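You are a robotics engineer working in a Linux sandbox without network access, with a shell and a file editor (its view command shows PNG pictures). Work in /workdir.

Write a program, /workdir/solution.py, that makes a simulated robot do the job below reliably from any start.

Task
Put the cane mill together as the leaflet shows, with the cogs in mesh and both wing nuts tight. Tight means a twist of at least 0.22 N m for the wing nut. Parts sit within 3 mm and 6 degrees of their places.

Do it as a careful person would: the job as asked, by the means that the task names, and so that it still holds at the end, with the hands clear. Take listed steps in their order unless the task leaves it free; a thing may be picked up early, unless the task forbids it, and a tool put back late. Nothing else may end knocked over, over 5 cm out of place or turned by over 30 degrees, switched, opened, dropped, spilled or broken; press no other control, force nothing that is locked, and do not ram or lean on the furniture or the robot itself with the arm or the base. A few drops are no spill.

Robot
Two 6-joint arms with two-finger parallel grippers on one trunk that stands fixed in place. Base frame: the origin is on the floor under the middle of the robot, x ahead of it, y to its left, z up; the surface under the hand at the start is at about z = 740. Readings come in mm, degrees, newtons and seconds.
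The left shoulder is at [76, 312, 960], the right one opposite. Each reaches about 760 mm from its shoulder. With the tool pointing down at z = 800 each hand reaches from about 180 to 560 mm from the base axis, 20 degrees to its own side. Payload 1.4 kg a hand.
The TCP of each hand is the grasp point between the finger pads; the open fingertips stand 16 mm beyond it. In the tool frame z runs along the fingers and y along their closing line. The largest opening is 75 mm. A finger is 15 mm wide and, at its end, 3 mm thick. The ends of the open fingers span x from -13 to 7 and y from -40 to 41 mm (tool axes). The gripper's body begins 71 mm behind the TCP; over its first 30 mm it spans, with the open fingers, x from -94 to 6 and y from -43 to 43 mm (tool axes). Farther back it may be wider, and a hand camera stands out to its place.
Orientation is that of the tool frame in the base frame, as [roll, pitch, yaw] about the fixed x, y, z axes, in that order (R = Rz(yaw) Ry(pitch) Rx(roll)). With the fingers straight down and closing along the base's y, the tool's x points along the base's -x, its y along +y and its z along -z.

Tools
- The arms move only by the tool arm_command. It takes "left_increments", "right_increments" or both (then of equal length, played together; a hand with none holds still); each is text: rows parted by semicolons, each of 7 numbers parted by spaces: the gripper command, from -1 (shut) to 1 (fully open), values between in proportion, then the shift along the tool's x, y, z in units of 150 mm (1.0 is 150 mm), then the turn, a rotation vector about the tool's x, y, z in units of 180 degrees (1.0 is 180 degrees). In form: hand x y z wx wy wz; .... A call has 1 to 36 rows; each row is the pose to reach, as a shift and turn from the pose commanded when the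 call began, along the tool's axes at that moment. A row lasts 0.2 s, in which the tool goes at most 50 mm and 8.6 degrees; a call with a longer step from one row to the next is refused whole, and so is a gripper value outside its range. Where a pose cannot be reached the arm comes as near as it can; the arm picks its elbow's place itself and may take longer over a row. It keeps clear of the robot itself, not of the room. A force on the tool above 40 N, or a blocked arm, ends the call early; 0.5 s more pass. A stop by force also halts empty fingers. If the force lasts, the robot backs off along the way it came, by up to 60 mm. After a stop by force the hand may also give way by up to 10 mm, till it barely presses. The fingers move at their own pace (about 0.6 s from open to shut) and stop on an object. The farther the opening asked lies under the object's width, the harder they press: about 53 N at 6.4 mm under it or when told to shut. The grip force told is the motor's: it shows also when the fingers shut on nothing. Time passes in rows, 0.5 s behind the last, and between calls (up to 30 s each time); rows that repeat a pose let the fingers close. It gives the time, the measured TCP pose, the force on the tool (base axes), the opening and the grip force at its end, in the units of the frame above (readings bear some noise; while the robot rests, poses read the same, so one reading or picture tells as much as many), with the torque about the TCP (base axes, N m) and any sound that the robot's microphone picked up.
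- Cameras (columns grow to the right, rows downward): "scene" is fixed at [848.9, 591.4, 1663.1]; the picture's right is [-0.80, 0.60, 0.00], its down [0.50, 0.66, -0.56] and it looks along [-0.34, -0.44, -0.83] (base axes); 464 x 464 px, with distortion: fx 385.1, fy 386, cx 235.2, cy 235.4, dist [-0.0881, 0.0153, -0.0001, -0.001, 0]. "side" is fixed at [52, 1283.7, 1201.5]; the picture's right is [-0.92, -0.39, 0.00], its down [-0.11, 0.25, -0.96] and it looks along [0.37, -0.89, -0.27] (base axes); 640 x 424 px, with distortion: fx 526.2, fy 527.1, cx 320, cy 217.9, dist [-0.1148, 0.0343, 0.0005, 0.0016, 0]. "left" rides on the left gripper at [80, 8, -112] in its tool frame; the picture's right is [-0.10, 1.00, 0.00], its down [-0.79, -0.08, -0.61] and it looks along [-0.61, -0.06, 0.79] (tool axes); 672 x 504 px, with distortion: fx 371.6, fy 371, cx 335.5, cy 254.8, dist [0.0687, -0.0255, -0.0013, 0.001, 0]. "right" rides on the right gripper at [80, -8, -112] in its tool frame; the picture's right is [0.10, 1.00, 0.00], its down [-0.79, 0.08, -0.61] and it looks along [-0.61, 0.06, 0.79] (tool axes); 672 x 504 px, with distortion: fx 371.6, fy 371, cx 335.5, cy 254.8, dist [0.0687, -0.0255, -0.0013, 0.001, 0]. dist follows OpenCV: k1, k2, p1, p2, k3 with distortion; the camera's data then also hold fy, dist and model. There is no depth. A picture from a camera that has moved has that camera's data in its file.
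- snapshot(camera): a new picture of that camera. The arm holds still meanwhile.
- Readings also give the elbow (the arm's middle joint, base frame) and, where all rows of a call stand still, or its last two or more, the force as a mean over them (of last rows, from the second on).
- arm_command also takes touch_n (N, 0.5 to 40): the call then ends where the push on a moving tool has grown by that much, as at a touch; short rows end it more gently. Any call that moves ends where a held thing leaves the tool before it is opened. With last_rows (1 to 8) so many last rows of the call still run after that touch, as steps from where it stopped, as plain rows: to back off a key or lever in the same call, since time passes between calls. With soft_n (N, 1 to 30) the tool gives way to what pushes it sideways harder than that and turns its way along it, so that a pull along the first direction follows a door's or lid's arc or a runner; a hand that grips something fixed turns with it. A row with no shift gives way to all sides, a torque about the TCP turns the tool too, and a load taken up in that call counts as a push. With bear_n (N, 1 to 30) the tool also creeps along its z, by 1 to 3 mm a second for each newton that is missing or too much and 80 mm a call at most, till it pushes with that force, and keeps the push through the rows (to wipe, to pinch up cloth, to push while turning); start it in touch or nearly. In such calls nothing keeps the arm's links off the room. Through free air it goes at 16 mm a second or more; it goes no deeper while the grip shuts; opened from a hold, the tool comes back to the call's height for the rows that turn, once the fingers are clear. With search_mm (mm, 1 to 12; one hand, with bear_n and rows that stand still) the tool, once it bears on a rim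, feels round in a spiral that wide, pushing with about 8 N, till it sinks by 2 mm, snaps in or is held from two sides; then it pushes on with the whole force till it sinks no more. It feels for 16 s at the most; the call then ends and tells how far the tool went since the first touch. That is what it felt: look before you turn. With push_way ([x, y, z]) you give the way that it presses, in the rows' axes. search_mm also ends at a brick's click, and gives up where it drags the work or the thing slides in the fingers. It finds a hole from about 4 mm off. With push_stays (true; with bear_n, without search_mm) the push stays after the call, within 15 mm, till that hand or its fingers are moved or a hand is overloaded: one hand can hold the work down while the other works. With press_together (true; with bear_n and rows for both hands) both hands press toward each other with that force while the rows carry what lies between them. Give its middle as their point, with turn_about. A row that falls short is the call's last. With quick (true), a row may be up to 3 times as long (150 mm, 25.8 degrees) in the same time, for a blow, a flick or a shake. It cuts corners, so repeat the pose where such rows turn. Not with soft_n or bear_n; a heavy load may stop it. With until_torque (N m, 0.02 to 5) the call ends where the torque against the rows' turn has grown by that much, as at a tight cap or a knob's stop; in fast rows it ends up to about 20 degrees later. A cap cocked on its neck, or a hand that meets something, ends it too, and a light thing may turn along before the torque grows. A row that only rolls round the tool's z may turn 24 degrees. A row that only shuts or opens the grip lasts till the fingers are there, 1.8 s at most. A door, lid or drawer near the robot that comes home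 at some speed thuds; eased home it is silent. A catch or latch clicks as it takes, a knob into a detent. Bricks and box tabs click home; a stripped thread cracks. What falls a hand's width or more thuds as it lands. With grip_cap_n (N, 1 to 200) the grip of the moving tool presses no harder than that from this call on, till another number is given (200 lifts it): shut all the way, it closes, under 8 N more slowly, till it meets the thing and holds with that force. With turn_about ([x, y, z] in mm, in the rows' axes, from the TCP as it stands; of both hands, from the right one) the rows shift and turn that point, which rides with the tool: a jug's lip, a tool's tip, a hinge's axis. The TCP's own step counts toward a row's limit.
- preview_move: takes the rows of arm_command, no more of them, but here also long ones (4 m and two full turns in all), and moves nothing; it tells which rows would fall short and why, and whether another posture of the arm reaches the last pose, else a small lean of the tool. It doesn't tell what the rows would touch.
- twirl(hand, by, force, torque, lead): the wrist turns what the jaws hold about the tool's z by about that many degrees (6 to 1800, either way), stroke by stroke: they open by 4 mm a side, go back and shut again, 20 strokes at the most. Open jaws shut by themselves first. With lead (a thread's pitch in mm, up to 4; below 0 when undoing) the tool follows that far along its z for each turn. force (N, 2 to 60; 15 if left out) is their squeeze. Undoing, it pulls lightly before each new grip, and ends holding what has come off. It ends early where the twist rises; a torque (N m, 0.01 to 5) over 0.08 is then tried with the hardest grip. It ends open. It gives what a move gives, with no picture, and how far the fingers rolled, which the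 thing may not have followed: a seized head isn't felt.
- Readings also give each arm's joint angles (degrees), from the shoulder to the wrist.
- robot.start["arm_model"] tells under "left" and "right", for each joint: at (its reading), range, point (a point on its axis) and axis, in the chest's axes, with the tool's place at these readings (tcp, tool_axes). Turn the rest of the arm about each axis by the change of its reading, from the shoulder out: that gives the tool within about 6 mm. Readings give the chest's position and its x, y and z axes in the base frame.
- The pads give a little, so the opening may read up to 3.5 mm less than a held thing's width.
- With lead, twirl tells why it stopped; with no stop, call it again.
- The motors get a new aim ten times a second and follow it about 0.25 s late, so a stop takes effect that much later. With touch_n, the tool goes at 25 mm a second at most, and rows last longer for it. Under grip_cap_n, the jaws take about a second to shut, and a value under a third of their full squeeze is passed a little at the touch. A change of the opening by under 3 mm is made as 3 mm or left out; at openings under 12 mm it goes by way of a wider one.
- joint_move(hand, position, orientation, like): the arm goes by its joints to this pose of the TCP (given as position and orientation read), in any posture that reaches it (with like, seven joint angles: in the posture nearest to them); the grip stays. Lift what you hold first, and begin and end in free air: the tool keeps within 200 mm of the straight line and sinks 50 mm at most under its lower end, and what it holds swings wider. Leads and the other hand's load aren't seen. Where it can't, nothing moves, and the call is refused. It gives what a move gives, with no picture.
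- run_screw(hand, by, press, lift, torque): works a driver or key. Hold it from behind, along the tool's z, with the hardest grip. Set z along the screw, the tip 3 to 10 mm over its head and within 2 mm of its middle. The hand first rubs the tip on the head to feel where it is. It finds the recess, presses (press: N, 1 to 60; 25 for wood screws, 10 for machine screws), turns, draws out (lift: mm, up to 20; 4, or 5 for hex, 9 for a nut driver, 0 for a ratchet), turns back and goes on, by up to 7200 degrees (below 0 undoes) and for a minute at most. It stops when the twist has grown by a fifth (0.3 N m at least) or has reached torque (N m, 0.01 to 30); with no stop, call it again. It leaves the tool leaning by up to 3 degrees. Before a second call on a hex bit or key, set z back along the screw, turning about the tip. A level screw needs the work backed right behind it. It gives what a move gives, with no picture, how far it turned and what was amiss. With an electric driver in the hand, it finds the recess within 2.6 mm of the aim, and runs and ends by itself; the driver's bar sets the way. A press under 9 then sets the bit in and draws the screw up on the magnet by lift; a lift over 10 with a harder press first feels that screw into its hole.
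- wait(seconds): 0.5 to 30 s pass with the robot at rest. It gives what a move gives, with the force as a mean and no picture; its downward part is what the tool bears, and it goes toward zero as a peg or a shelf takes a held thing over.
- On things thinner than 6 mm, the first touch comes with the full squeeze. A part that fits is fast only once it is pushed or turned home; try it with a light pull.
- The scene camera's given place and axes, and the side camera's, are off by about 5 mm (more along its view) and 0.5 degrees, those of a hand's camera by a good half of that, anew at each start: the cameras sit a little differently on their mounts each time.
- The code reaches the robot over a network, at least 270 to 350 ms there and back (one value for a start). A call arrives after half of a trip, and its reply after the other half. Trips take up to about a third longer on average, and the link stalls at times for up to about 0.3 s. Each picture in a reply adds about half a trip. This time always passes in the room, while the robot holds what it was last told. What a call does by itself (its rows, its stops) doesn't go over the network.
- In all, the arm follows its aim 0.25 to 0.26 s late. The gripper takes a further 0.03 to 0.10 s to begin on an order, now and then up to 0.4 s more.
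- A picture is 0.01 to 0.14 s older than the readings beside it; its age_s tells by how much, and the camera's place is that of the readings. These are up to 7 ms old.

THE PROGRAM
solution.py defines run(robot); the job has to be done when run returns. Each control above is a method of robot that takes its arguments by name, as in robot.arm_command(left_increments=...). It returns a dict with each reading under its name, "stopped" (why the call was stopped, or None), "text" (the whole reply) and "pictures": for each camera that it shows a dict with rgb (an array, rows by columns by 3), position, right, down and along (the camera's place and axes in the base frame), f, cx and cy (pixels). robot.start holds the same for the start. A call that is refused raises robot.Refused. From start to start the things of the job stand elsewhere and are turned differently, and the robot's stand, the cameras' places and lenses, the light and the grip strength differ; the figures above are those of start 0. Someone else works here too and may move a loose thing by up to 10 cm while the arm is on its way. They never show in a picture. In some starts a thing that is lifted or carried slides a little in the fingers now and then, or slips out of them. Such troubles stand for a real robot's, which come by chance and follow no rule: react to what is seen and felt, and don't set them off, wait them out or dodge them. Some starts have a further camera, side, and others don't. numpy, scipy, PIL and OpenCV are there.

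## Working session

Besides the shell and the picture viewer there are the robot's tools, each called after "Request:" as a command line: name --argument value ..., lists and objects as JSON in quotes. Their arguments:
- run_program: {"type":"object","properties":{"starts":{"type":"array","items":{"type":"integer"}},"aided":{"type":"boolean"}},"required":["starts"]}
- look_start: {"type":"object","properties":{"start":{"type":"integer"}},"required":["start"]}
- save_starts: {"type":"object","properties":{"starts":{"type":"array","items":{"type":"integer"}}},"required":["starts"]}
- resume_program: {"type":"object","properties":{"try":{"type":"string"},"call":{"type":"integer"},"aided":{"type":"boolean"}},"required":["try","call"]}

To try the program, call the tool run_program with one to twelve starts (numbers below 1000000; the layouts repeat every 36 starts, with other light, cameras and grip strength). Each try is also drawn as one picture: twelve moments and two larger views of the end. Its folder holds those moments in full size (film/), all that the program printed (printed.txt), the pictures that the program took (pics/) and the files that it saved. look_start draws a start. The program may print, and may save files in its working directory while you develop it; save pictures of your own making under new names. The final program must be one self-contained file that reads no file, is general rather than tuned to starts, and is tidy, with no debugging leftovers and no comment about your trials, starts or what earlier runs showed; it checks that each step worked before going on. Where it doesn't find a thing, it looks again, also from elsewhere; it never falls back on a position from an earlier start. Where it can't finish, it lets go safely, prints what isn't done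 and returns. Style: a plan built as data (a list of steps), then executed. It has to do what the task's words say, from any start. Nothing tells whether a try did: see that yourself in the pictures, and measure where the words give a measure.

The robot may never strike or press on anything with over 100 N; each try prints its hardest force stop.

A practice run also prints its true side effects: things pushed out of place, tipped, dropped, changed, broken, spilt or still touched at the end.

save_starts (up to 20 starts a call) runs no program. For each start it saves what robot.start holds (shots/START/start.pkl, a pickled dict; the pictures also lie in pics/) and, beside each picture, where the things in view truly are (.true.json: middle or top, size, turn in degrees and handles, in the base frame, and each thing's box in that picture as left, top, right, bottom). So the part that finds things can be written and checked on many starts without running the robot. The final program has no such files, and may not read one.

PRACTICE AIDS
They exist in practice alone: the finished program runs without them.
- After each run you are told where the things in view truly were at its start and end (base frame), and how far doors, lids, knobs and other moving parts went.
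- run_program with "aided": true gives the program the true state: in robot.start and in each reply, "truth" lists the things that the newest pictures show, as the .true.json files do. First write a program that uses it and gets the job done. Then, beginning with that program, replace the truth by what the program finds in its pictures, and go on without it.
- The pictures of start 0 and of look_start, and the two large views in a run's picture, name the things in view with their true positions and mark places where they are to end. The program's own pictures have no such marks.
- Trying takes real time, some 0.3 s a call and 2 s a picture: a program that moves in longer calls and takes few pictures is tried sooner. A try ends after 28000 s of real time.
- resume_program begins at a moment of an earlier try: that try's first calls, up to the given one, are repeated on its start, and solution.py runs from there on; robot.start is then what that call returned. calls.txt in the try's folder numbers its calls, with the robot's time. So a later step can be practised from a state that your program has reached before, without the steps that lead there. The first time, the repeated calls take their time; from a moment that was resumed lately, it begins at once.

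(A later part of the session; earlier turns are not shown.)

```bash
cd /workdir; cat src/f_arm.py src/g_find.py
```

```text
# ------------------------------------------------------------------------------------ an arm
# A posture is the six angles that move, counted so that both arms share one chain of links.

LINKS = np.array([[(0, 0, 0), (0, 0, 1)], [(20, 0, 0), (0, 1, 0)], [(0, 0, 264), (0, 1, 0)],
                  [(-60, 0, 245), (0, 1, 0)], [(0, 0, 73.9), (1, 0, 0)], [(0, 0, 0), (0, 0, 1)]])
FLANGE = vec(44, 0, 166.4)
LOWEST, HIGHEST = vec(-100, -80, 32, -83, -83, -113), vec(100, 112, 168, 83, 83, 113)
STIFFNESS = np.radians([80, 80, 80, 10, 10, 10])            # N m per degree
FRICTION = vec(0.3, 1.18, 0.8, 0.64, 0.64, 0.6)             # degrees that a joint trails its command
SHOULDER, WRIST_JOINTS = vec(0, 1, 0, 0, 0, 0), vec(0, 0, 0, 1, 1, 1)
# A dying shake of the wrist, which leaves its joints where they are told to be in spite of friction.
SHAKE = np.outer([1, -0.92, 0.85, -0.77, 0.69, -0.62, 0.54, -0.39, 0], [0, 0, 0, 2.5, 1.85, 1.85])
PLAY = vec(0.07, 0.05, 0.05, 0.08, 0.1, 0.1)                # degrees that no calibration explains
# An arm's errors: joint offsets, sag per N m, shift of the shoulder, shift and turn of the hand.
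USUAL_ERRORS = vec(*[0] * 6, 0, 0.1, 0.1, 0.3, 0.3, 0, *[0] * 9)
ERROR_SIZES = vec(*[2.0] * 6, 0.01, 0.06, 0.06, 0.2, 0.2, 0.1, 2, 2, 2, 1.2, 1.2, 1.5, 0.2, 0.2, 0.2)


def chain(posture):
    """The joints' places and axes and the tool's pose, counted from the shoulder."""
    place, R, places, axes = np.zeros(3), np.eye(3), [], []
    for angle, (link, axis) in zip(posture, LINKS):
        place = place + R @ link
        places.append(place)
        axes.append(R @ axis)
        R = R @ turn(axis * angle)
    return np.array(places), np.array(axes), Pose(place + R @ FLANGE, R)


def unchain(pose):
    """The posture that puts the tool at this pose; the elbow stays straight if it is too far."""
    wrist = pose.p - pose.R @ FLANGE
    swing = np.degrees(np.arctan2(wrist[1], wrist[0]))
    R = rot_z(-swing) @ pose.R
    lean, dip = np.degrees([np.arcsin(np.clip(-R[1, 2], -1, 1)), np.arctan2(R[0, 2], R[2, 2]) % (2 * np.pi)])
    roll = Pose(R=rot_x(-lean) @ rot_y(-dip) @ R).yaw
    out, _, up = vec(norm(wrist[:2]), 0, wrist[2]) - LINKS[1, 0] - rot_y(dip) @ LINKS[4, 0]
    upper, lower = norm(LINKS[2, 0]), norm(LINKS[3, 0])
    bend = np.arccos(np.clip((out ** 2 + up ** 2 - upper ** 2 - lower ** 2) / (2 * upper * lower), -1, 1))
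    shoulder = np.degrees(np.arctan2(out, up) - np.arctan2(lower * np.sin(bend), upper + lower * np.cos(bend)))
    elbow = np.degrees(bend - np.arctan2(*LINKS[3, 0, ::2]))
    return vec(swing, shoulder, elbow, dip - shoulder - elbow, lean, roll)


def lever_rates(places, axes, point):
    """The point's shift per radian of each joint, which is also its torque per newton."""
    return np.cross(axes, point - places).T


def own_weight(posture):
    """The torques that the arm's weight puts on its joints."""
    places, axes, tool = chain(posture)
    torques = np.zeros(6)
    for point, weight, joints in ((places[2], 10, 2), (places[3], 8, 3), (tool((-40, 0, -115)), 12, 6)):
        levers = point - places[:joints]
        torques[:joints] -= weight * (axes[:joints, 0] * levers[:, 1] - axes[:joints, 1] * levers[:, 0]) / 1000
    return torques


@functools.lru_cache(4000)
def aimed(heading, pitch):
    """The tool's axes with the fingers closing level and leaning by pitch toward the heading."""
    return rot_z(heading) @ rot_y(-pitch) @ np.diag([-1.0, 1, -1])


def eased(count):
    return 0.5 - 0.5 * np.cos(np.pi * np.arange(1, count + 1) / count)


class Trouble(Exception):
    """Something did not go as planned."""


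class Push(NamedTuple):
    """A force (N, base axes) at a point in the tool's frame, and a twist (N m) about the vertical."""
    force: np.ndarray = np.zeros(3)
    point: np.ndarray = np.zeros(3)
    twist: float = 0.0


class Arm:
    """One arm: where its hand truly is, and commands that make up for its soft, sticky joints."""

    def __init__(self, robot, name):
        self.robot, self.name, self.side = robot, name, 1 if name == "left" else -1
        self.shoulder = np.round(robot.start["chest position"]) + vec(60, 300 * self.side, 0)
        self.errors, self.fix = USUAL_ERRORS.copy(), Pose()
        self.bias, self.band, self.ways = vec(0, -0.2, -0.1, -0.1, 0, 0), FRICTION.copy(), np.zeros(6)
        self.opening, self.strain = 75.0, np.zeros(6)
        self.held, self.grasp, self.watching = None, None, False
        self.read(robot.start)
        self.sent = self.posture.copy()
        self.mount = chain(self.posture)[2].shifted(self.shoulder).inv() @ View(robot.start["pictures"][name]).pose

    def read(self, reply):
        R = Rotation.from_euler("xyz", reply[self.name + "_orientation"], degrees=True).as_matrix()
        self.posture = unchain(Pose(reply[self.name + "_position"] - self.shoulder, R))
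        self.width, self.reply = reply[self.name + "_width"], reply

    def tool_at(self, posture, errors=None):
        """The hand's true pose when the joints read this posture."""
        offsets, sag, shift, hand = np.split(self.errors if errors is None else errors, [6, 12, 15])
        tool = chain(posture + offsets + sag * own_weight(posture + offsets))[2]
        return tool.shifted(self.shoulder + shift) @ Pose().nudged(hand) @ self.fix

    def posture_for(self, pose):
        offsets, sag, shift, hand = np.split(self.errors, [6, 12, 15])
        angles = unchain((pose @ (Pose().nudged(hand) @ self.fix).inv()).shifted(-self.shoulder - shift))
        return angles - offsets - sag * own_weight(angles - sag * own_weight(angles))

    @property
    def tool(self):
        return self.tool_at(self.posture)

    def room(self, pose):
        """How many degrees the joint nearest to its limit has left at this pose."""
        posture = self.posture_for(pose)
        return min((posture - LOWEST).min(), (HIGHEST - posture).min())

    def give(self, posture, push):
        """How many degrees the joints give under the held thing's weight and a push."""
        places, axes, tool = chain(posture)
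        torques = push.force @ lever_rates(places, axes, tool(push.point)) / 1000 + push.twist * axes[:, 2]
        if self.held:
            middle = tool(self.grasp(self.held.model.middle))
            torques += WEIGHTS.get(self.held.kind, 0.0) * lever_rates(places, axes, middle)[2] / 1000
        return torques / STIFFNESS

    def send(self, commands, opening=None, **options):
        """Plays postures as rows, adding rows where a step is too long. Returns why it stopped."""
        self.opening = self.opening if opening is None else opening
        rows, last = [], self.sent
        for command in commands:
            step = chain(command)[2].minus(chain(last)[2])
            rows += list(np.linspace(last, command, 2 + int(max(norm(step[:3]) / 46, norm(step[3:]) / 8)))[1:])
            last = command
        for first in range(0, len(rows), 36):
            origin, lines = chain(self.sent)[2].inv(), []
            for row in rows[first:first + 36]:
                step = origin @ chain(row)[2]
                numbers = self.opening / 37.5 - 1, *step.p / 150, *turn_of(step.R) / 180
                lines.append(" ".join(f"{number:.6f}" for number in numbers))
            reply = self.robot.arm_command(**{self.name + "_increments": ";".join(lines)}, **options)
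            self.read(reply)
            self.sent = rows[first:first + 36][-1]
            if reply["stopped"] or "bear_n" in options or "out of reach" in reply["text"]:
                self.get_in_step("is now the measured one" in reply["text"])
                if self.held and "left the tool" in reply["text"]:
                    raise Trouble(f"the {self.held.kind} has slipped out of the fingers")
                return reply["stopped"] or "it fell short"
        return None

    def get_in_step(self, known):
        """Starts afresh from the measured pose, after a call that has changed the command."""
        self.sent, self.ways, self.strain = self.posture.copy(), np.zeros(6), np.zeros(6)
        if not known:
            self.strain = self.give(self.posture, Push())
            self.sent = np.clip(self.posture + self.bias + self.strain, LOWEST, HIGHEST)
            pose = chain(self.sent)[2].shifted(self.shoulder)
            self.read(self.robot.joint_move(
                hand=self.name, position=list(pose.p), like=self.reply[self.name + "_joint angles"],
                orientation=list(Rotation.from_matrix(pose.R).as_euler("xyz", degrees=True))))

    def leads(self, posture, ways):
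        """How far the commands have to be ahead of joints that move these ways; load adds friction."""
        return self.bias + ways * self.band * (1 + 0.075 * (own_weight(posture)[1] - 8.5) * SHOULDER)

    def follow(self, postures, push=Push(), learn=True, rest=1, **options):
        """Goes through the postures, leading each joint by its friction and by the push."""
        commands, last, moved = [], self.posture, np.zeros(6)
        lead = np.clip(self.sent - last - self.strain, self.leads(last, -1), self.leads(last, 1))
        fading = self.strain - self.give(last, push)
        for count, posture in enumerate(postures):
            self.strain = self.give(posture, push) + fading * max(0.0, 1 - (count + 1) / min(len(postures), 5))
            going = np.abs(posture - last) > 0.03
            ways = np.where(going, np.sign(posture - last), self.ways)
            lead = np.where(going, self.leads(posture, ways), lead)
            moved = np.where(ways == self.ways, moved, 0) + np.abs(posture - last) * going
            last, self.ways = np.where(going, posture, last), ways
            commands.append(last + lead + self.strain)
        stopped = self.send(commands + commands[-1:] * rest, **options)
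        if learn and not stopped:
            self.learn(moved > 1.0)
        return stopped

    def learn(self, moved):
        """Takes note of how far the joints that have just moved trail their commands."""
        surprise = self.sent - self.strain - self.posture - self.leads(self.posture, self.ways)
        surprise = np.clip(surprise, -0.5, 0.5) * moved
        self.bias = np.clip(self.bias + 0.25 * surprise, -0.7 * FRICTION, 0.5 * FRICTION)
        self.band = np.clip(self.band + 0.2 * surprise * self.ways, 0.65 * FRICTION, 1.4 * FRICTION)

    def travel(self, corners, pace=1.0, **options):
        """Goes by the joints from corner to corner, slowing down at each."""
        postures, last = [], self.posture
        for corner in corners:
            poses = [chain(posture)[2] for posture in np.linspace(last, corner, 5)]
            steps = [b.minus(a) for a, b in zip(poses, poses[1:])]
            length = 4 * max(max(norm(step[:3]) / 42, norm(step[3:]) / 7.5) for step in steps)
            postures += [last + share * (corner - last) for share in eased(2 + int(1.5 * length / pace))]
            last = corner
        return self.follow(postures, **options)

    def line(self, start, goal, speed):
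        """The postures of a straight move at about this many mm a second."""
        step = goal.minus(start)
        count = 1 + int(max(norm(step[:3]), 3 * norm(step[3:])) / (0.2 * speed) + 0.7)
        return [self.posture_for(start.nudged(share * step)) for share in eased(count)]

    def slide(self, goal, speed=60.0, **options):
        return self.follow(self.line(self.tool, goal, speed), **options)

    def shortfall(self, point, goal, spin=None):
        """The turns of the shoulder and the wrist that take a point in the tool's frame to the goal.

        With spin, they also turn the tool by so many degrees about the vertical.
        """
        places, axes, tool = chain(self.posture + self.errors[:6])
        rates = np.vstack([np.radians(lever_rates(places, axes, tool(point))), axes[:, 2]])
        joints, turns = [1, 3, 4] + [5] * (spin is not None), np.zeros(6)
        miss = np.r_[goal - self.tool(point), spin or 0.0]
        turns[joints] = np.linalg.solve(rates[:len(joints), joints], miss[:len(joints)])
        return turns, miss - rates[:, 1] * miss[2] / rates[2, 1]

    def aim(self, point, goal, within, yaw=None, yaw_within=1.0):
        """Turns the wrist alone until the shoulder alone would lower the point onto the goal."""
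        extra = np.zeros(6)
        for count in range(4):
            turns, miss = self.shortfall(point, goal, None if yaw is None else wrap(yaw - self.tool.yaw))
            if count == 3 or norm(miss[:2]) < within and abs(miss[3]) < yaw_within:
                return norm(miss[:2])
            moving = WRIST_JOINTS * (np.abs(turns) > vec(0, 0, 0, 0.12 * within, 0.17 * within, 0.4 * yaw_within))
            wanted = self.posture + moving * turns
            self.send(wanted + self.bias + self.strain + moving * (extra + np.sign(turns) * SHAKE))
            extra += 0.5 * moving * np.clip(wanted - self.posture, -0.5, 0.5)
            self.ways = np.zeros(6)

    def sink(self, point, goal, speed=12.0, free=False):
        """Lowers the point to the goal's height by the shoulder alone; free says that it will touch nothing."""
        angle = self.shortfall(point, goal)[0][1]
        again, self.ways = (self.ways == np.sign(angle) * SHOULDER).all(), np.sign(angle) * SHOULDER
        first = self.sent if again else self.posture + self.leads(self.posture, self.ways) + self.strain
        rows = 2 + int(abs(goal[2] - self.tool(point)[2]) / (0.2 * speed))
        self.send([first + share * angle * SHOULDER for share in np.linspace(0, 1, rows)])
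        self.learn(SHOULDER * free)

    def press(self, push):
        """Builds up this push where the hand stands."""
        more = self.give(self.posture, push) - self.strain
        self.strain = self.strain + more
        return self.send([self.sent + share * more for share in (0.25, 0.5, 0.75, 1, 1)])

    def slacken(self, opening=None):
        """Takes all force out of the command, so that no joint moves when the fingers let go."""
        self.ways, self.strain = np.zeros(6), self.give(self.posture, Push())
        return self.send([self.posture + self.bias + self.strain] * 3, opening=opening)

    def grip(self, opening, **options):
        return self.send([self.sent] * 3, opening=opening, **options)

    def snapshot(self):
        view = View(self.robot.snapshot(camera=self.name)["pictures"][self.name])
        view.pose = self.tool @ self.mount
        view.screens = [(hand_model(round(self.width)), self.mount.inv(), 1.5)]
        return view

    def find_mount(self, view):
        """Fits the camera's place on the hand to the outline of the fingers in its picture."""
        hand, pose, screens = Thing("hand", Pose(), finger_outline(self.width)), view.pose, view.screens
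        view.pose, view.screens = self.mount, []
        fit([view], [hand], [], {view: loose(3, 3, 4, 0.1, 0.1, 0.1)}, (10, 8, 6, 4, 3, 2, 1.5, 1, 1))
        self.mount, view.pose, view.screens = view.pose, pose, screens

    def balls(self, posture, opening, load=None):
        """Balls that cover the hand, what it holds (points in the tool's frame) and the forearm."""
        places, _, tool = chain(posture + self.errors[:6] + self.errors[6:12] * own_weight(posture))
        hand = hand_balls(2 * round(opening / 2), self.side)
        if load is not None:
            hand = np.vstack([hand, np.c_[load, np.zeros(len(load))]])
        links = np.r_[np.linspace(places[2], places[3], 10), np.linspace(places[3], places[4], 4)]
        centres = np.vstack([self.tool_at(posture)(hand[:, :3]), links + self.shoulder])
        return centres, np.r_[hand[:, 3], np.full(len(links), 48)]

    def load(self):
        """Points that cover the held thing, in the tool's frame."""
        return self.grasp(self.held.model.skin(7)) if self.held else None

    def limbs(self, posture=None):
        """The hand, wrist and forearm as things that stand in the other arm's way and view."""
        posture = self.posture if posture is None else posture
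        tool, (places, axes, _) = self.tool_at(posture), chain(posture + self.errors[:6])
        along = (places[3] - places[2]) / norm(places[3] - places[2])
        forearm = Pose(places[2] + self.shoulder, np.array([np.cross(axes[2], along), axes[2], along]).T)
        return [Thing("arm", tool, hand_model(round(self.width))), Thing("arm", tool, WRIST),
                Thing("arm", forearm, FOREARM)]

    def facing(self, point, distance, pitch, swing):
        """The pose in which the camera has the point in the part of its picture that the fingers leave free."""
        R = aimed(np.degrees(np.arctan2(*(point - self.shoulder)[1::-1])) + swing, pitch)
        return Pose(point - R @ self.mount((0, -0.36 * distance, distance)), R)


# ------------------------------------------------------------------------ finding the things

LONG = 55.0     # a body of a greater radius shows its direction by its colour alone


def colour_peaks(views, kind, stance, scene):
    """Poses in this stance, likeliest first, at which the views show the kind's colour and outline."""
    body = MODELS[kind].body
    middle = stance(body.middle)
    level, spacing = (middle[2], 3.0) if body.radius < 200 else (TABLE + 10, 6.0)
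    grid = np.stack(np.meshgrid(np.arange(200, 960, spacing), np.arange(-700, 700, spacing), [level], indexing="ij"), -1)
    votes, counts = np.zeros((2, grid.size // 3), np.float32)
    for view in views:
        seen = view.shows(grid.reshape(-1, 3), scene)
        votes[seen] += sample(view.likeness(kind), view.project(grid.reshape(-1, 3)[seen])[0]) - 0.3
        counts += seen
    votes = (votes / (counts + 0.3)).reshape(grid.shape[:2])
    steps = np.arange(-int(body.radius / spacing) - 7, int(body.radius / spacing) + 8) * spacing
    patch = np.stack(np.meshgrid(steps + middle[0], steps + middle[1], [level], indexing="ij"), -1).reshape(-1, 3)
    yaws = np.arange(0, 180, 4 if body.radius > 200 else 8 if body.radius > LONG else 180)
    turned, matches = [stance.turned_about(middle, rot_z(yaw)) for yaw in yaws], []
    for pose in turned:
        gaps = body.gaps(pose.inv()(patch)).reshape(len(steps), -1)
        inside, round_about = gaps < 1, (gaps > 7) & (gaps < 20)
        stencil = inside / inside.sum() - 0.4 * round_about / round_about.sum()
        matches.append(cv2.filter2D(votes, -1, stencil, borderType=cv2.BORDER_CONSTANT))
    best, which = np.max(matches, 0), np.argmax(matches, 0)
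    peaks = np.argwhere((best > 0.08) & (best == cv2.dilate(best, np.ones((7, 7), np.uint8))))
    return [turned[which[i, j]].shifted((grid[i, j, 0] - middle) * (1, 1, 0))
            for i, j in sorted(peaks, key=lambda peak: -best[tuple(peak)])]


def colour_share(view, thing, scene):
    points = thing.pose(visible_faces(view, thing, scene))
    return sample(view.likeness(thing.kind), view.project(points)[0]).sum() / (len(points) + 1) if len(points) else 0.0


def pin_down(view, thing, scene, shift, swing):
    """Fits a resting thing that is within so many mm and degrees; returns how well the view confirms it."""
    pixels = shift * view.focal[0] / norm(thing.pose(thing.model.middle) - view.pose.p)
    blurs = [blur for blur in (10, 6, 4, 2) if blur < max(0.4 * pixels, 5)]
    start, middle, count, tries = thing.pose, thing.pose(thing.model.body.middle), int(swing / 16) + 1, []
    for spin in swing * (2 * spread(count) - 1):
        thing.pose = start.turned_about(middle, rot_z(spin))
        tries.append((search([view], thing, scene, loose(shift, shift, 0, 0, 0, swing / count), blurs), thing.pose))
    thing.pose = max(tries, key=lambda found: found[0])[1]
    fit([view], [thing], scene, {thing: loose(3, 3, 1.5, 0.3, 0.3, 0.3 * swing / count)}, (3, 2, 2, 1.5, 1, 1))
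    support, count = edge_support([view], thing, scene)
    return support * min(1.0, count / 25) + 0.4 * min(0.0, colour_share(view, thing, scene) - 0.6)


def detect(views, kind, stance, scene, count):
    """Up to so many things of this kind that rest in this stance and are not in the scene yet."""
    found, body = [], MODELS[kind].body
    period = PERIODS.get(kind, 0) if abs(stance.R[2, 2]) > 0.99 else 360
    spins = (0, 180) if body.radius > LONG and period == 360 else (0,)
    for pose in colour_peaks(views, kind, stance, scene)[:2 * count + 4]:
        others, middle = scene + found, pose(body.middle)
        if any(other.model.gaps(other.pose.inv()([middle]))[0] < 5 for other in others):
            continue
        ranked = sorted(views, key=lambda view: -visibility(view, Thing(kind, pose), others))[:1 + len(spins)]
        tries = [[Thing(kind, pose.turned_about(middle, rot_z(spin))) for _ in ranked] for spin in spins]
        for things in tries:
            for view, thing in zip(ranked, things):
                thing.support = pin_down(view, thing, others, min(4 + body.radius / 3, 20),
                                         12 if body.radius > LONG else period / 2)
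        things = max(tries, key=lambda things: sum(thing.support for thing in things))
        best = max(things, key=lambda thing: thing.support - 0.12 * things.index(thing))
        if best.support > 0.33:
            found.append(best)
        if sum(thing.support > 0.55 for thing in found) == count:
            break
    return sorted(found, key=lambda thing: -thing.support)[:count]


def visibility(view, thing, scene):
    """How well the view shows the thing: all of it matters more than nearness."""
    share = len(visible_faces(view, thing, scene)) / len(thing.model.paint)
    return share ** 3 * view.frames(thing.pose(thing.model.corners)).mean() ** 2 / norm(thing.pose.p - view.pose.p) ** 2
```

```bash
cd /workdir; cat src/h_cell.py src/i_survey.py
```

```text
# ------------------------------------------------------------------------------ the workplace

LANDMARKS = ("post", "guide", "beam")


class Cell:
    """Both arms and all that stands on the table: safe ways to move, and looking at things."""

    def __init__(self, robot):
        self.robot, self.things, self.bed, self.built = robot, [], None, {}
        self.arms = {name: Arm(robot, name) for name in ("left", "right")}

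    def other(self, arm):
        return self.arms["right" if arm.side > 0 else "left"]

    def loose(self, kind):
        """The things of this kind that are not built in yet."""
        return [thing for thing in self.things if thing.kind == kind and not thing.seat]

    def besides(self, *things):
        return [thing for thing in self.things if thing not in things]

    def clearances(self, arm, postures, obstacles=None, opening=None, load=None, tips=True):
        """For each posture, how near the arm and its load come to the obstacles (40 mm at the most).

        Without tips, the ends of the fingers count as 6 mm higher: they may come close to what is under them.
        """
        balls = [arm.balls(posture, arm.width if opening is None else opening, load) for posture in postures]
        centres, radii = np.array([ball[0] for ball in balls]), balls[0][1]
        if not tips:
            for ball, posture in zip(centres, postures):
                ends = np.linalg.norm(ball - arm.tool_at(posture).p, axis=1) < 55
                ball[ends, 2] = np.maximum(ball[ends, 2], ball[ends, 2].min() + 6)
        gaps = np.minimum(centres[..., 2] - radii - TABLE, 40)
        reach = (radii + 40)[:, None]
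        low, high = centres - reach, centres + reach
        lowest, highest = low.min((0, 1)), high.max((0, 1))
        for thing in self.besides(arm.held) + self.other(arm).limbs() if obstacles is None else obstacles:
            corners = thing.pose(thing.model.corners)
            least, most = corners.min(0), corners.max(0)
            if (lowest < most).all() and (highest > least).all():
                near = (low < most).all(2) & (high > least).all(2)
                apart = thing.model.gaps(thing.pose.inv()(centres[near])) - np.broadcast_to(radii, near.shape)[near]
                gaps[near] = np.minimum(gaps[near], apart)
        return gaps.min(1)

    def way_out(self, arm, pose, opening=None):
        """The nearest pose with room all round, from which a straight slide leads to this one."""
        load, things = arm.load(), self.besides(arm.held)
        shifts = [vec(0, 0, rise) for rise in (0, 15, 30, 50, 75)]
        shifts += [rot_z(turned) @ vec(aside, 0, rise) for turned in range(0, 360, 45)
                   for aside, rise in ((18, 12), (36, 12), (56, 15))]
        found = []
        for shift in sorted(shifts, key=lambda shift: norm(shift * (1.3, 1.3, 1))):
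            if arm.room(pose.shifted(shift)) > -2:
                postures = [arm.posture_for(pose.shifted(share * shift)) for share in np.linspace(0, 1, 5)]
                gaps = self.clearances(arm, postures, things, opening, load)
                if gaps.min() > min(gaps[0], 6) - 1:
                    found.append((gaps[-1] - 0.05 * norm(shift), shift))
                    if gaps[-1] > 16:
                        break
        return pose.shifted(max(found, key=lambda way: way[0])[1]) if found else pose

    def route(self, arm, goal):
        """The corners of a short way to the goal posture that keeps well clear of everything, or None."""
        load, ends = arm.load(), np.array([arm.posture, goal])
        end_places = np.array([arm.tool_at(end).p for end in ends])
        end_gaps = self.clearances(arm, ends, load=load)

        @functools.lru_cache(None)
        def clear(i, j):
            count = 3 + int(np.abs((corners[j] - corners[i]) * (9, 9, 7, 4, 3, 2)).sum() / 16)
            postures = np.linspace(corners[i], corners[j], count)
            for some in (postures[count // 2::count], postures[::3], postures[1::3], postures[2::3]):
                away = np.linalg.norm([arm.tool_at(posture).p - end_places for posture in some], axis=2)
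                wanted = np.minimum((end_gaps - 3 + 0.12 * away).min(1), 24)
                if (self.clearances(arm, some, load=load) < wanted).any():
                    return False
            return True

        def effort(way):
            return sum(np.abs((corners[j] - corners[i]) * (1.4, 1.6, 1.2, 1, 1, 1)).max() + 6
                       for i, j in zip(way, way[1:]))

        raised = [[arm.posture_for(arm.tool_at(end).shifted(shift))
                   for shift in ((0, 0, 30), (0, 0, 70), (0, 0, 130), (-70, 0, 20), (-70, 0, 90))]
                  + [end + (0, -back, bend, back - bend, 0, 0) for back, bend in ((8, 0), (18, 4), (30, 16), (45, 25))]
                  for end in ends]
        between = [(ends[0] + share * (goal - ends[0])) + (0, -back, bend, 0.6 * (back - bend), 0, 0)
                   for share in (0.3, 0.5, 0.7) for back, bend in ((8, 0), (18, 4), (30, 12), (45, 20))]
        corners = np.clip([*ends, *raised[0], *raised[1], *between], np.minimum(LOWEST, ends.min(0)),
                          np.maximum(HIGHEST, ends.max(0)))
        ways = [(0, *vias, 1) for count in range(3) for vias in itertools.permutations(range(2, len(corners)), count)]
        for way in sorted(ways, key=effort):
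            if all(clear(*leg) for leg in sorted(zip(way, way[1:]))):
                return corners[list(way[1:])]
        return None

    def withdraw(self, arm):
        """Slides the hand out to where it has room."""
        for _ in range(3):
            out = self.way_out(arm, arm.tool)
            if norm(out.p - arm.tool.p) < 1:
                break
            arm.slide(out, 50, learn=False)

    def make_way(self, arm, poses):
        """Sends the other arm off if it is where this one has to go."""
        postures, other = [arm.posture_for(pose) for pose in poses], self.other(arm)
        free = self.clearances(arm, postures, [], load=arm.load())
        if (self.clearances(arm, postures, other.limbs(), load=arm.load()) < np.minimum(free, 30)).any():
            self.park(other)

    def go(self, arm, pose, **options):
        self.withdraw(arm)
        self.make_way(arm, [pose])
        arm.fix, arm.watching = Pose(), False
        corners = self.route(arm, arm.posture_for(pose))
        if corners is None and self.other(arm).watching:
            self.park(self.other(arm))
            corners = self.route(arm, arm.posture_for(pose))
        if corners is None:
            raise Trouble(f"there is no clear way for the {arm.name} arm")
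        stopped = arm.travel(corners, pace=0.8 if arm.held else 1.0, **options)
        if stopped:
            raise Trouble(f"the {arm.name} arm was stopped: {stopped}")

    def park(self, arm):
        """Takes the arm out of the other one's way."""
        if arm.side * arm.tool.p[1] < 330:
            self.go(arm, Pose((370, 400 * arm.side, TABLE + 230), aimed(0, 5)))
        arm.watching = False

    def picture(self, arm):
        """A new view from this hand, in which the other arm is known to hide things."""
        view = arm.snapshot()
        view.screens += [(limb.model, view.pose.inv() @ limb.pose, 3) for limb in self.other(arm).limbs()]
        return view

    def face(self, arm, point, distance, pitch, swing=0.0):
        """Takes the camera to where it sees the point, as nearly from this side as is safe."""
        changes = itertools.product((0, 20, -20, 45, -45), (0, 10, -10, 20, 35), (0, 0.15, 0.3, 0.6, -0.2))
        for more_swing, more_pitch, farther in sorted(changes, key=lambda c: norm(np.multiply(c, (1, 1.5, 120)))):
            pose = arm.facing(point, distance * (1 + farther), pitch + more_pitch, swing + more_swing)
            if arm.room(pose) > 2 and self.clearances(arm, [arm.posture_for(pose)])[0] > 25:
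                self.go(arm, pose, rest=2)
                return self.picture(arm)
        raise Trouble(f"the {arm.name} camera cannot get a view")

    def watch(self, arm, poses, sights):
        """Places the other hand's camera where it shows the sights (things) while this arm goes to the poses."""
        eye = self.other(arm)
        limbs = [limb for pose in poses for limb in arm.limbs(arm.posture_for(pose))]
        scene, view = self.besides(arm.held) + limbs[:3], View(self.robot.start["pictures"][eye.name])
        view.screens = [(hand_model(75), eye.mount.inv(), 1.5)]
        middle = np.mean([thing.pose(thing.model.middle) for thing in sights], 0)

        def worth(pose):
            view.pose = pose @ eye.mount
            seen = [visible_edges(view, thing, scene)[2].sum() + 2 for thing in [self.bed, *sights]]
            return np.exp(np.log(seen).mean()) / norm(view.pose.p - middle) ** 1.5

        def clear(pose):
            return self.clearances(eye, [eye.posture_for(pose)], self.things + limbs, 75)[0] > 35

        places = [eye.facing(middle, distance, pitch, swing) for distance in (230, 270, 320, 380)
                  for pitch in range(5, 60, 10) for swing in (-60, -40, -20, 0, 20, 40, 60)]
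        ranked = sorted((pose for pose in places if eye.room(pose) > 3), key=worth, reverse=True)
        best = next(filter(clear, ranked), None)
        if best is None:
            self.park(eye)
        elif not (eye.watching and clear(eye.tool) and worth(eye.tool) > 0.7 * worth(best)):
            self.go(eye, best, opening=75, rest=2)
            eye.watching = True

    def look(self, arm, unsure=None):
        """Takes pictures at the mill and corrects by them the poses of the hands and of the held thing.

        Also corrects those of the unsure things, each within its spread.
        """
        arms, held, unsure = [arm] + [self.other(arm)] * self.other(arm).watching, arm.held, dict(unsure or {})
        views = [self.picture(one) for one in arms]
        marks = [self.bed] + [thing for thing in self.things if thing.seat and thing.kind in LANDMARKS]
        cameras = {view: loose(3, 3, 3, 0.5, 0.5, 0.5) for view in views}
        if held:
            held.pose = arm.tool @ arm.grasp
            cameras[held] = loose(0, 0, 0, 0, 0, 0)
        fit(views, marks, self.things, cameras, (8, 6, 4, 3, 2, 1.5), held)
        if held:
            find_slide(views, held, self.things, arm.tool.R)
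            unsure[held] = loose(1.2, 0.5, 1.2, 0.3, 1.5, 1, axes=arm.tool.R)
        marks += [thing for thing in unsure if thing not in marks]
        fit(views, marks, self.things, cameras | unsure, (4, 3, 3, 2, 2, 1.5, 1, 1, 1), held)
        for one, view in zip(arms, views):
            one.fix = one.fix @ one.tool.inv() @ view.pose @ one.mount.inv()
        if held:
            arm.grasp = arm.tool.inv() @ held.pose
        return views


def find_slide(views, thing, scene, tool_axes):
    """Moves a held thing to where the views show it, if it has slid or swung in the fingers."""
    start, found = thing.pose, []
    for drop, reach in ((0, 2), (4, 8), (18, 10)):
        thing.pose = start.shifted(-drop * UP)
        scope = np.c_[np.r_[reach * UP, 0, 0, 0], np.r_[np.cross(tool_axes[:, 1], UP) * (1 + reach / 4), 0, 0, 0],
                      np.r_[0, 0, 0, tool_axes[:, 1] * (1 + reach / 2)]]
        score = search(views, thing, scene, scope, (6, 4, 2) if drop else (4, 2))
        found.append((score - 0.06 * (drop > 0), thing.pose if drop else start))
    thing.pose = max(found, key=lambda pair: pair[0])[1]


# -------------------------------------------------------------------------- the first survey

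def rough_bed(views):
    """The bed's pose, from the green that the views show at the height of its top."""
    spacing = 3.0
    xs, ys = np.arange(200, 900, spacing), np.arange(-450, 450, spacing)
    grid = np.stack([*np.meshgrid(xs, ys, indexing="ij"), np.full((len(xs), len(ys)), TABLE + BED_HEIGHT)], -1)
    votes = np.zeros(grid.shape[:2], np.float32)
    for view in views:
        seen = view.shows(grid.reshape(-1, 3)).reshape(votes.shape)
        votes += seen * (sample(view.likeness("bed"), view.project(grid)[0]) - 0.4)
    patch = np.stack(np.meshgrid(*[np.arange(-60, 61) * spacing] * 2, [-1.0], indexing="ij"), -1).reshape(-1, 3)
    found = []
    for yaw in np.arange(-140, -39, 2.0):
        gaps = MODELS["bed"].gaps(patch @ rot_z(yaw)).reshape(121, 121)
        stencil = (1.0 * (gaps < 0) - 0.5 * ((gaps > 6) & (gaps < 24))).astype(np.float32)
        match = cv2.filter2D(votes, -1, stencil / (gaps < 0).sum(), borderType=cv2.BORDER_CONSTANT)
        found.append((match.max(), *grid[np.unravel_index(match.argmax(), match.shape)], yaw))
    score, *place = max(found)
    return upright(*place), score


def sight_bed(view):
    """The bed's pose in the camera's frame and how exactly the view tells it, or None."""
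    rough = rough_bed([view])[0]
    for along in (0, -25, -50, -75, 25, 50):
        bed = Thing("bed", rough @ upright(along, 0, 0))
        scope = np.c_[loose(14, 14, 0, 5, 5, 4), np.r_[0.06 * (bed.pose.p - view.pose.p), 0, 0, 0]]
        search([view], bed, [], scope, (10, 10, 6, 6, 4, 4))
        fit([view], [bed], [], {bed: loose(6, 6, 6, 3, 3, 2)}, (5, 4, 4, 3, 3, 2))
        told = fit([view], [bed], [], {bed: loose(6, 6, 6, 3, 3, 2)}, (3, 2, 1.5, 1, 1, 1))[bed]
        support, count = edge_support([view], bed, [])
        if support > 0.7 and count > 100:
            return view.pose.inv() @ bed.pose, told
    return None


def calibrate(arms, sightings, bed):
    """Finds both arms' errors and the bed's pose from sightings (arm, posture, seen pose, told)."""
    size = len(USUAL_ERRORS)

    def unpack(amounts):
        errors = {arm: USUAL_ERRORS + ERROR_SIZES * amounts[k * size:][:size] for k, arm in enumerate(arms)}
        return errors, bed.nudged(loose(30, 30, 0, 0, 0, 5) @ amounts[-3:])

    weights = []
    for arm, posture, _, told in sightings:
        places, axes, _ = chain(posture)
        play = np.vstack([np.radians(lever_rates(places + arm.shoulder, axes, bed.p)), axes.T]) * PLAY
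        doubt = 4 * np.linalg.inv(told + 1e-3 * np.eye(6)) + play @ play.T + np.diag([0.1] * 3 + [0.002] * 3)
        weights.append(np.linalg.inv(np.linalg.cholesky(doubt)))

    def misses(amounts):
        errors, pose = unpack(amounts)
        found = [weight @ (arm.tool_at(posture, errors[arm]) @ arm.mount @ seen).minus(pose)
                 for (arm, posture, seen, _), weight in zip(sightings, weights)]
        return np.concatenate([miss / (1 + (miss / 3) ** 2) ** 0.25 for miss in found] + [amounts])

    best = least_squares(misses, np.zeros(len(arms) * size + 3), ftol=1e-4)
    errors, pose = unpack(best.x)
    for arm in arms:
        arm.errors = errors[arm]
    return pose


def get_bearings(cell):
    """Finds the bed and, by looking at it from several sides, the errors of both arms."""
    unknown = Model(box((280, 900), (-650, 650), (0, 155)), box((680, 950), (-350, 450), (0, 290)))
    cell.things = [Thing("unknown", Pose((0, 0, TABLE)), unknown)]
    for arm in cell.arms.values():
        arm.find_mount(View(cell.robot.start["pictures"][arm.name]))
        if arm.tool.p[2] < TABLE + 200:
            arm.travel([arm.posture + (0, -12, 0, 12, 0, 0)])
        cell.park(arm)
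    pose, score = rough_bed([View(picture) for picture in cell.robot.start["pictures"].values()])
    if score < 0.3:
        pose = upright(500, 0, TABLE + BED_HEIGHT, -90)
    sightings, views = [], []
    for arm in cell.arms.values():
        count = 0
        for distance, pitch, swing, aside in ((360, 5, 15, 0), (260, 25, -20, 0), (270, 12, 50, 0), (380, 10, 0, 90),
                                              (380, 10, 0, -90), (300, 20, 20, 0), (300, 0, -10, 0)):
            view = cell.face(arm, pose((aside, -30, 0)), distance, pitch, swing * arm.side)
            views.append((arm, view, arm.posture))
            sighting = sight_bed(view)
            if sighting:
                sightings.append((arm, arm.posture, *sighting))
                pose = calibrate(list(cell.arms.values()), sightings, pose)
                count += 1
            if count == 3:
                break
        else:
            raise Trouble("the bed is not to be seen")
        for ahead, aside, pitch in ((700, 330, 22), (600, 370, 12), (500, 300, 4), (400, 380, -5), (340, 300, -10)):
            views.append((arm, cell.face(arm, vec(ahead, aside * arm.side, TABLE), 360, pitch), arm.posture))
        cell.park(arm)
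    for arm, view, posture in views:
        view.pose = arm.tool_at(posture) @ arm.mount
    cell.bed = Thing("bed", pose)
    cell.things = [cell.bed]
    return [view for _, view, _ in views]


# What lies on the table, in the order in which it is looked for: kind, number, height of its foot.
STOCK = (("side roller", 3, 6), ("post", 2, 0), ("beam", 1, 0), ("guide", 1, 0), ("crank", 1, 0), ("grip", 1, 0),
         ("strainer", 1, 0), ("bush", 6, 0), ("wing nut", 2, 0))


def sort_rollers(cell, views):
    """Tells the drive roller by the longer end of its shaft, and finds the rack under the rollers."""
    rollers, end = cell.loose("side roller"), Model(Round(5.5, 118, 145, weights=(0, 1, 0)))

    def length(roller):
        supports = []
        for view in sorted(views, key=lambda view: -visibility(view, Thing("end", roller.pose, end), cell.things))[:3]:
            thing = Thing("side roller", roller.pose)
            pin_down(view, thing, [other for other in cell.things if other is not roller], 6, 15)
            thing = Thing("end", thing.pose, end)
            fit([view], [thing], [], {thing: loose(1, 1, 0, 0, 0, 0)}, (2, 1.5, 1))
            supports.append(edge_support([view], thing, [])[0])
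        return np.mean(supports)

    drive = max(rollers, key=length)
    drive.kind, drive.model = "drive roller", MODELS["drive roller"]
    places = np.array([roller.pose.p[:2] for roller in rollers])
    along = np.linalg.svd(places - places.mean(0))[2][0]
    cell.things.append(Thing("rack", upright(*places.mean(0), TABLE, np.degrees(np.arctan2(*along[::-1])))))


def survey(cell):
    """Finds the bed and all the parts, looking from more places while any is missing."""
    views = get_bearings(cell)
    cell.things += [Thing("leaflet", pose) for pose in colour_peaks(views, "leaflet", upright(0, 0, TABLE), cell.things)[:1]]
    for kind, count, foot in STOCK:
        cell.things += detect(views, kind, upright(0, 0, TABLE + foot), cell.things, count - len(cell.loose(kind)))
        if len(cell.loose(kind)) < count:
            raise Trouble(f"a {kind} is not to be seen")
    sort_rollers(cell, views)
```

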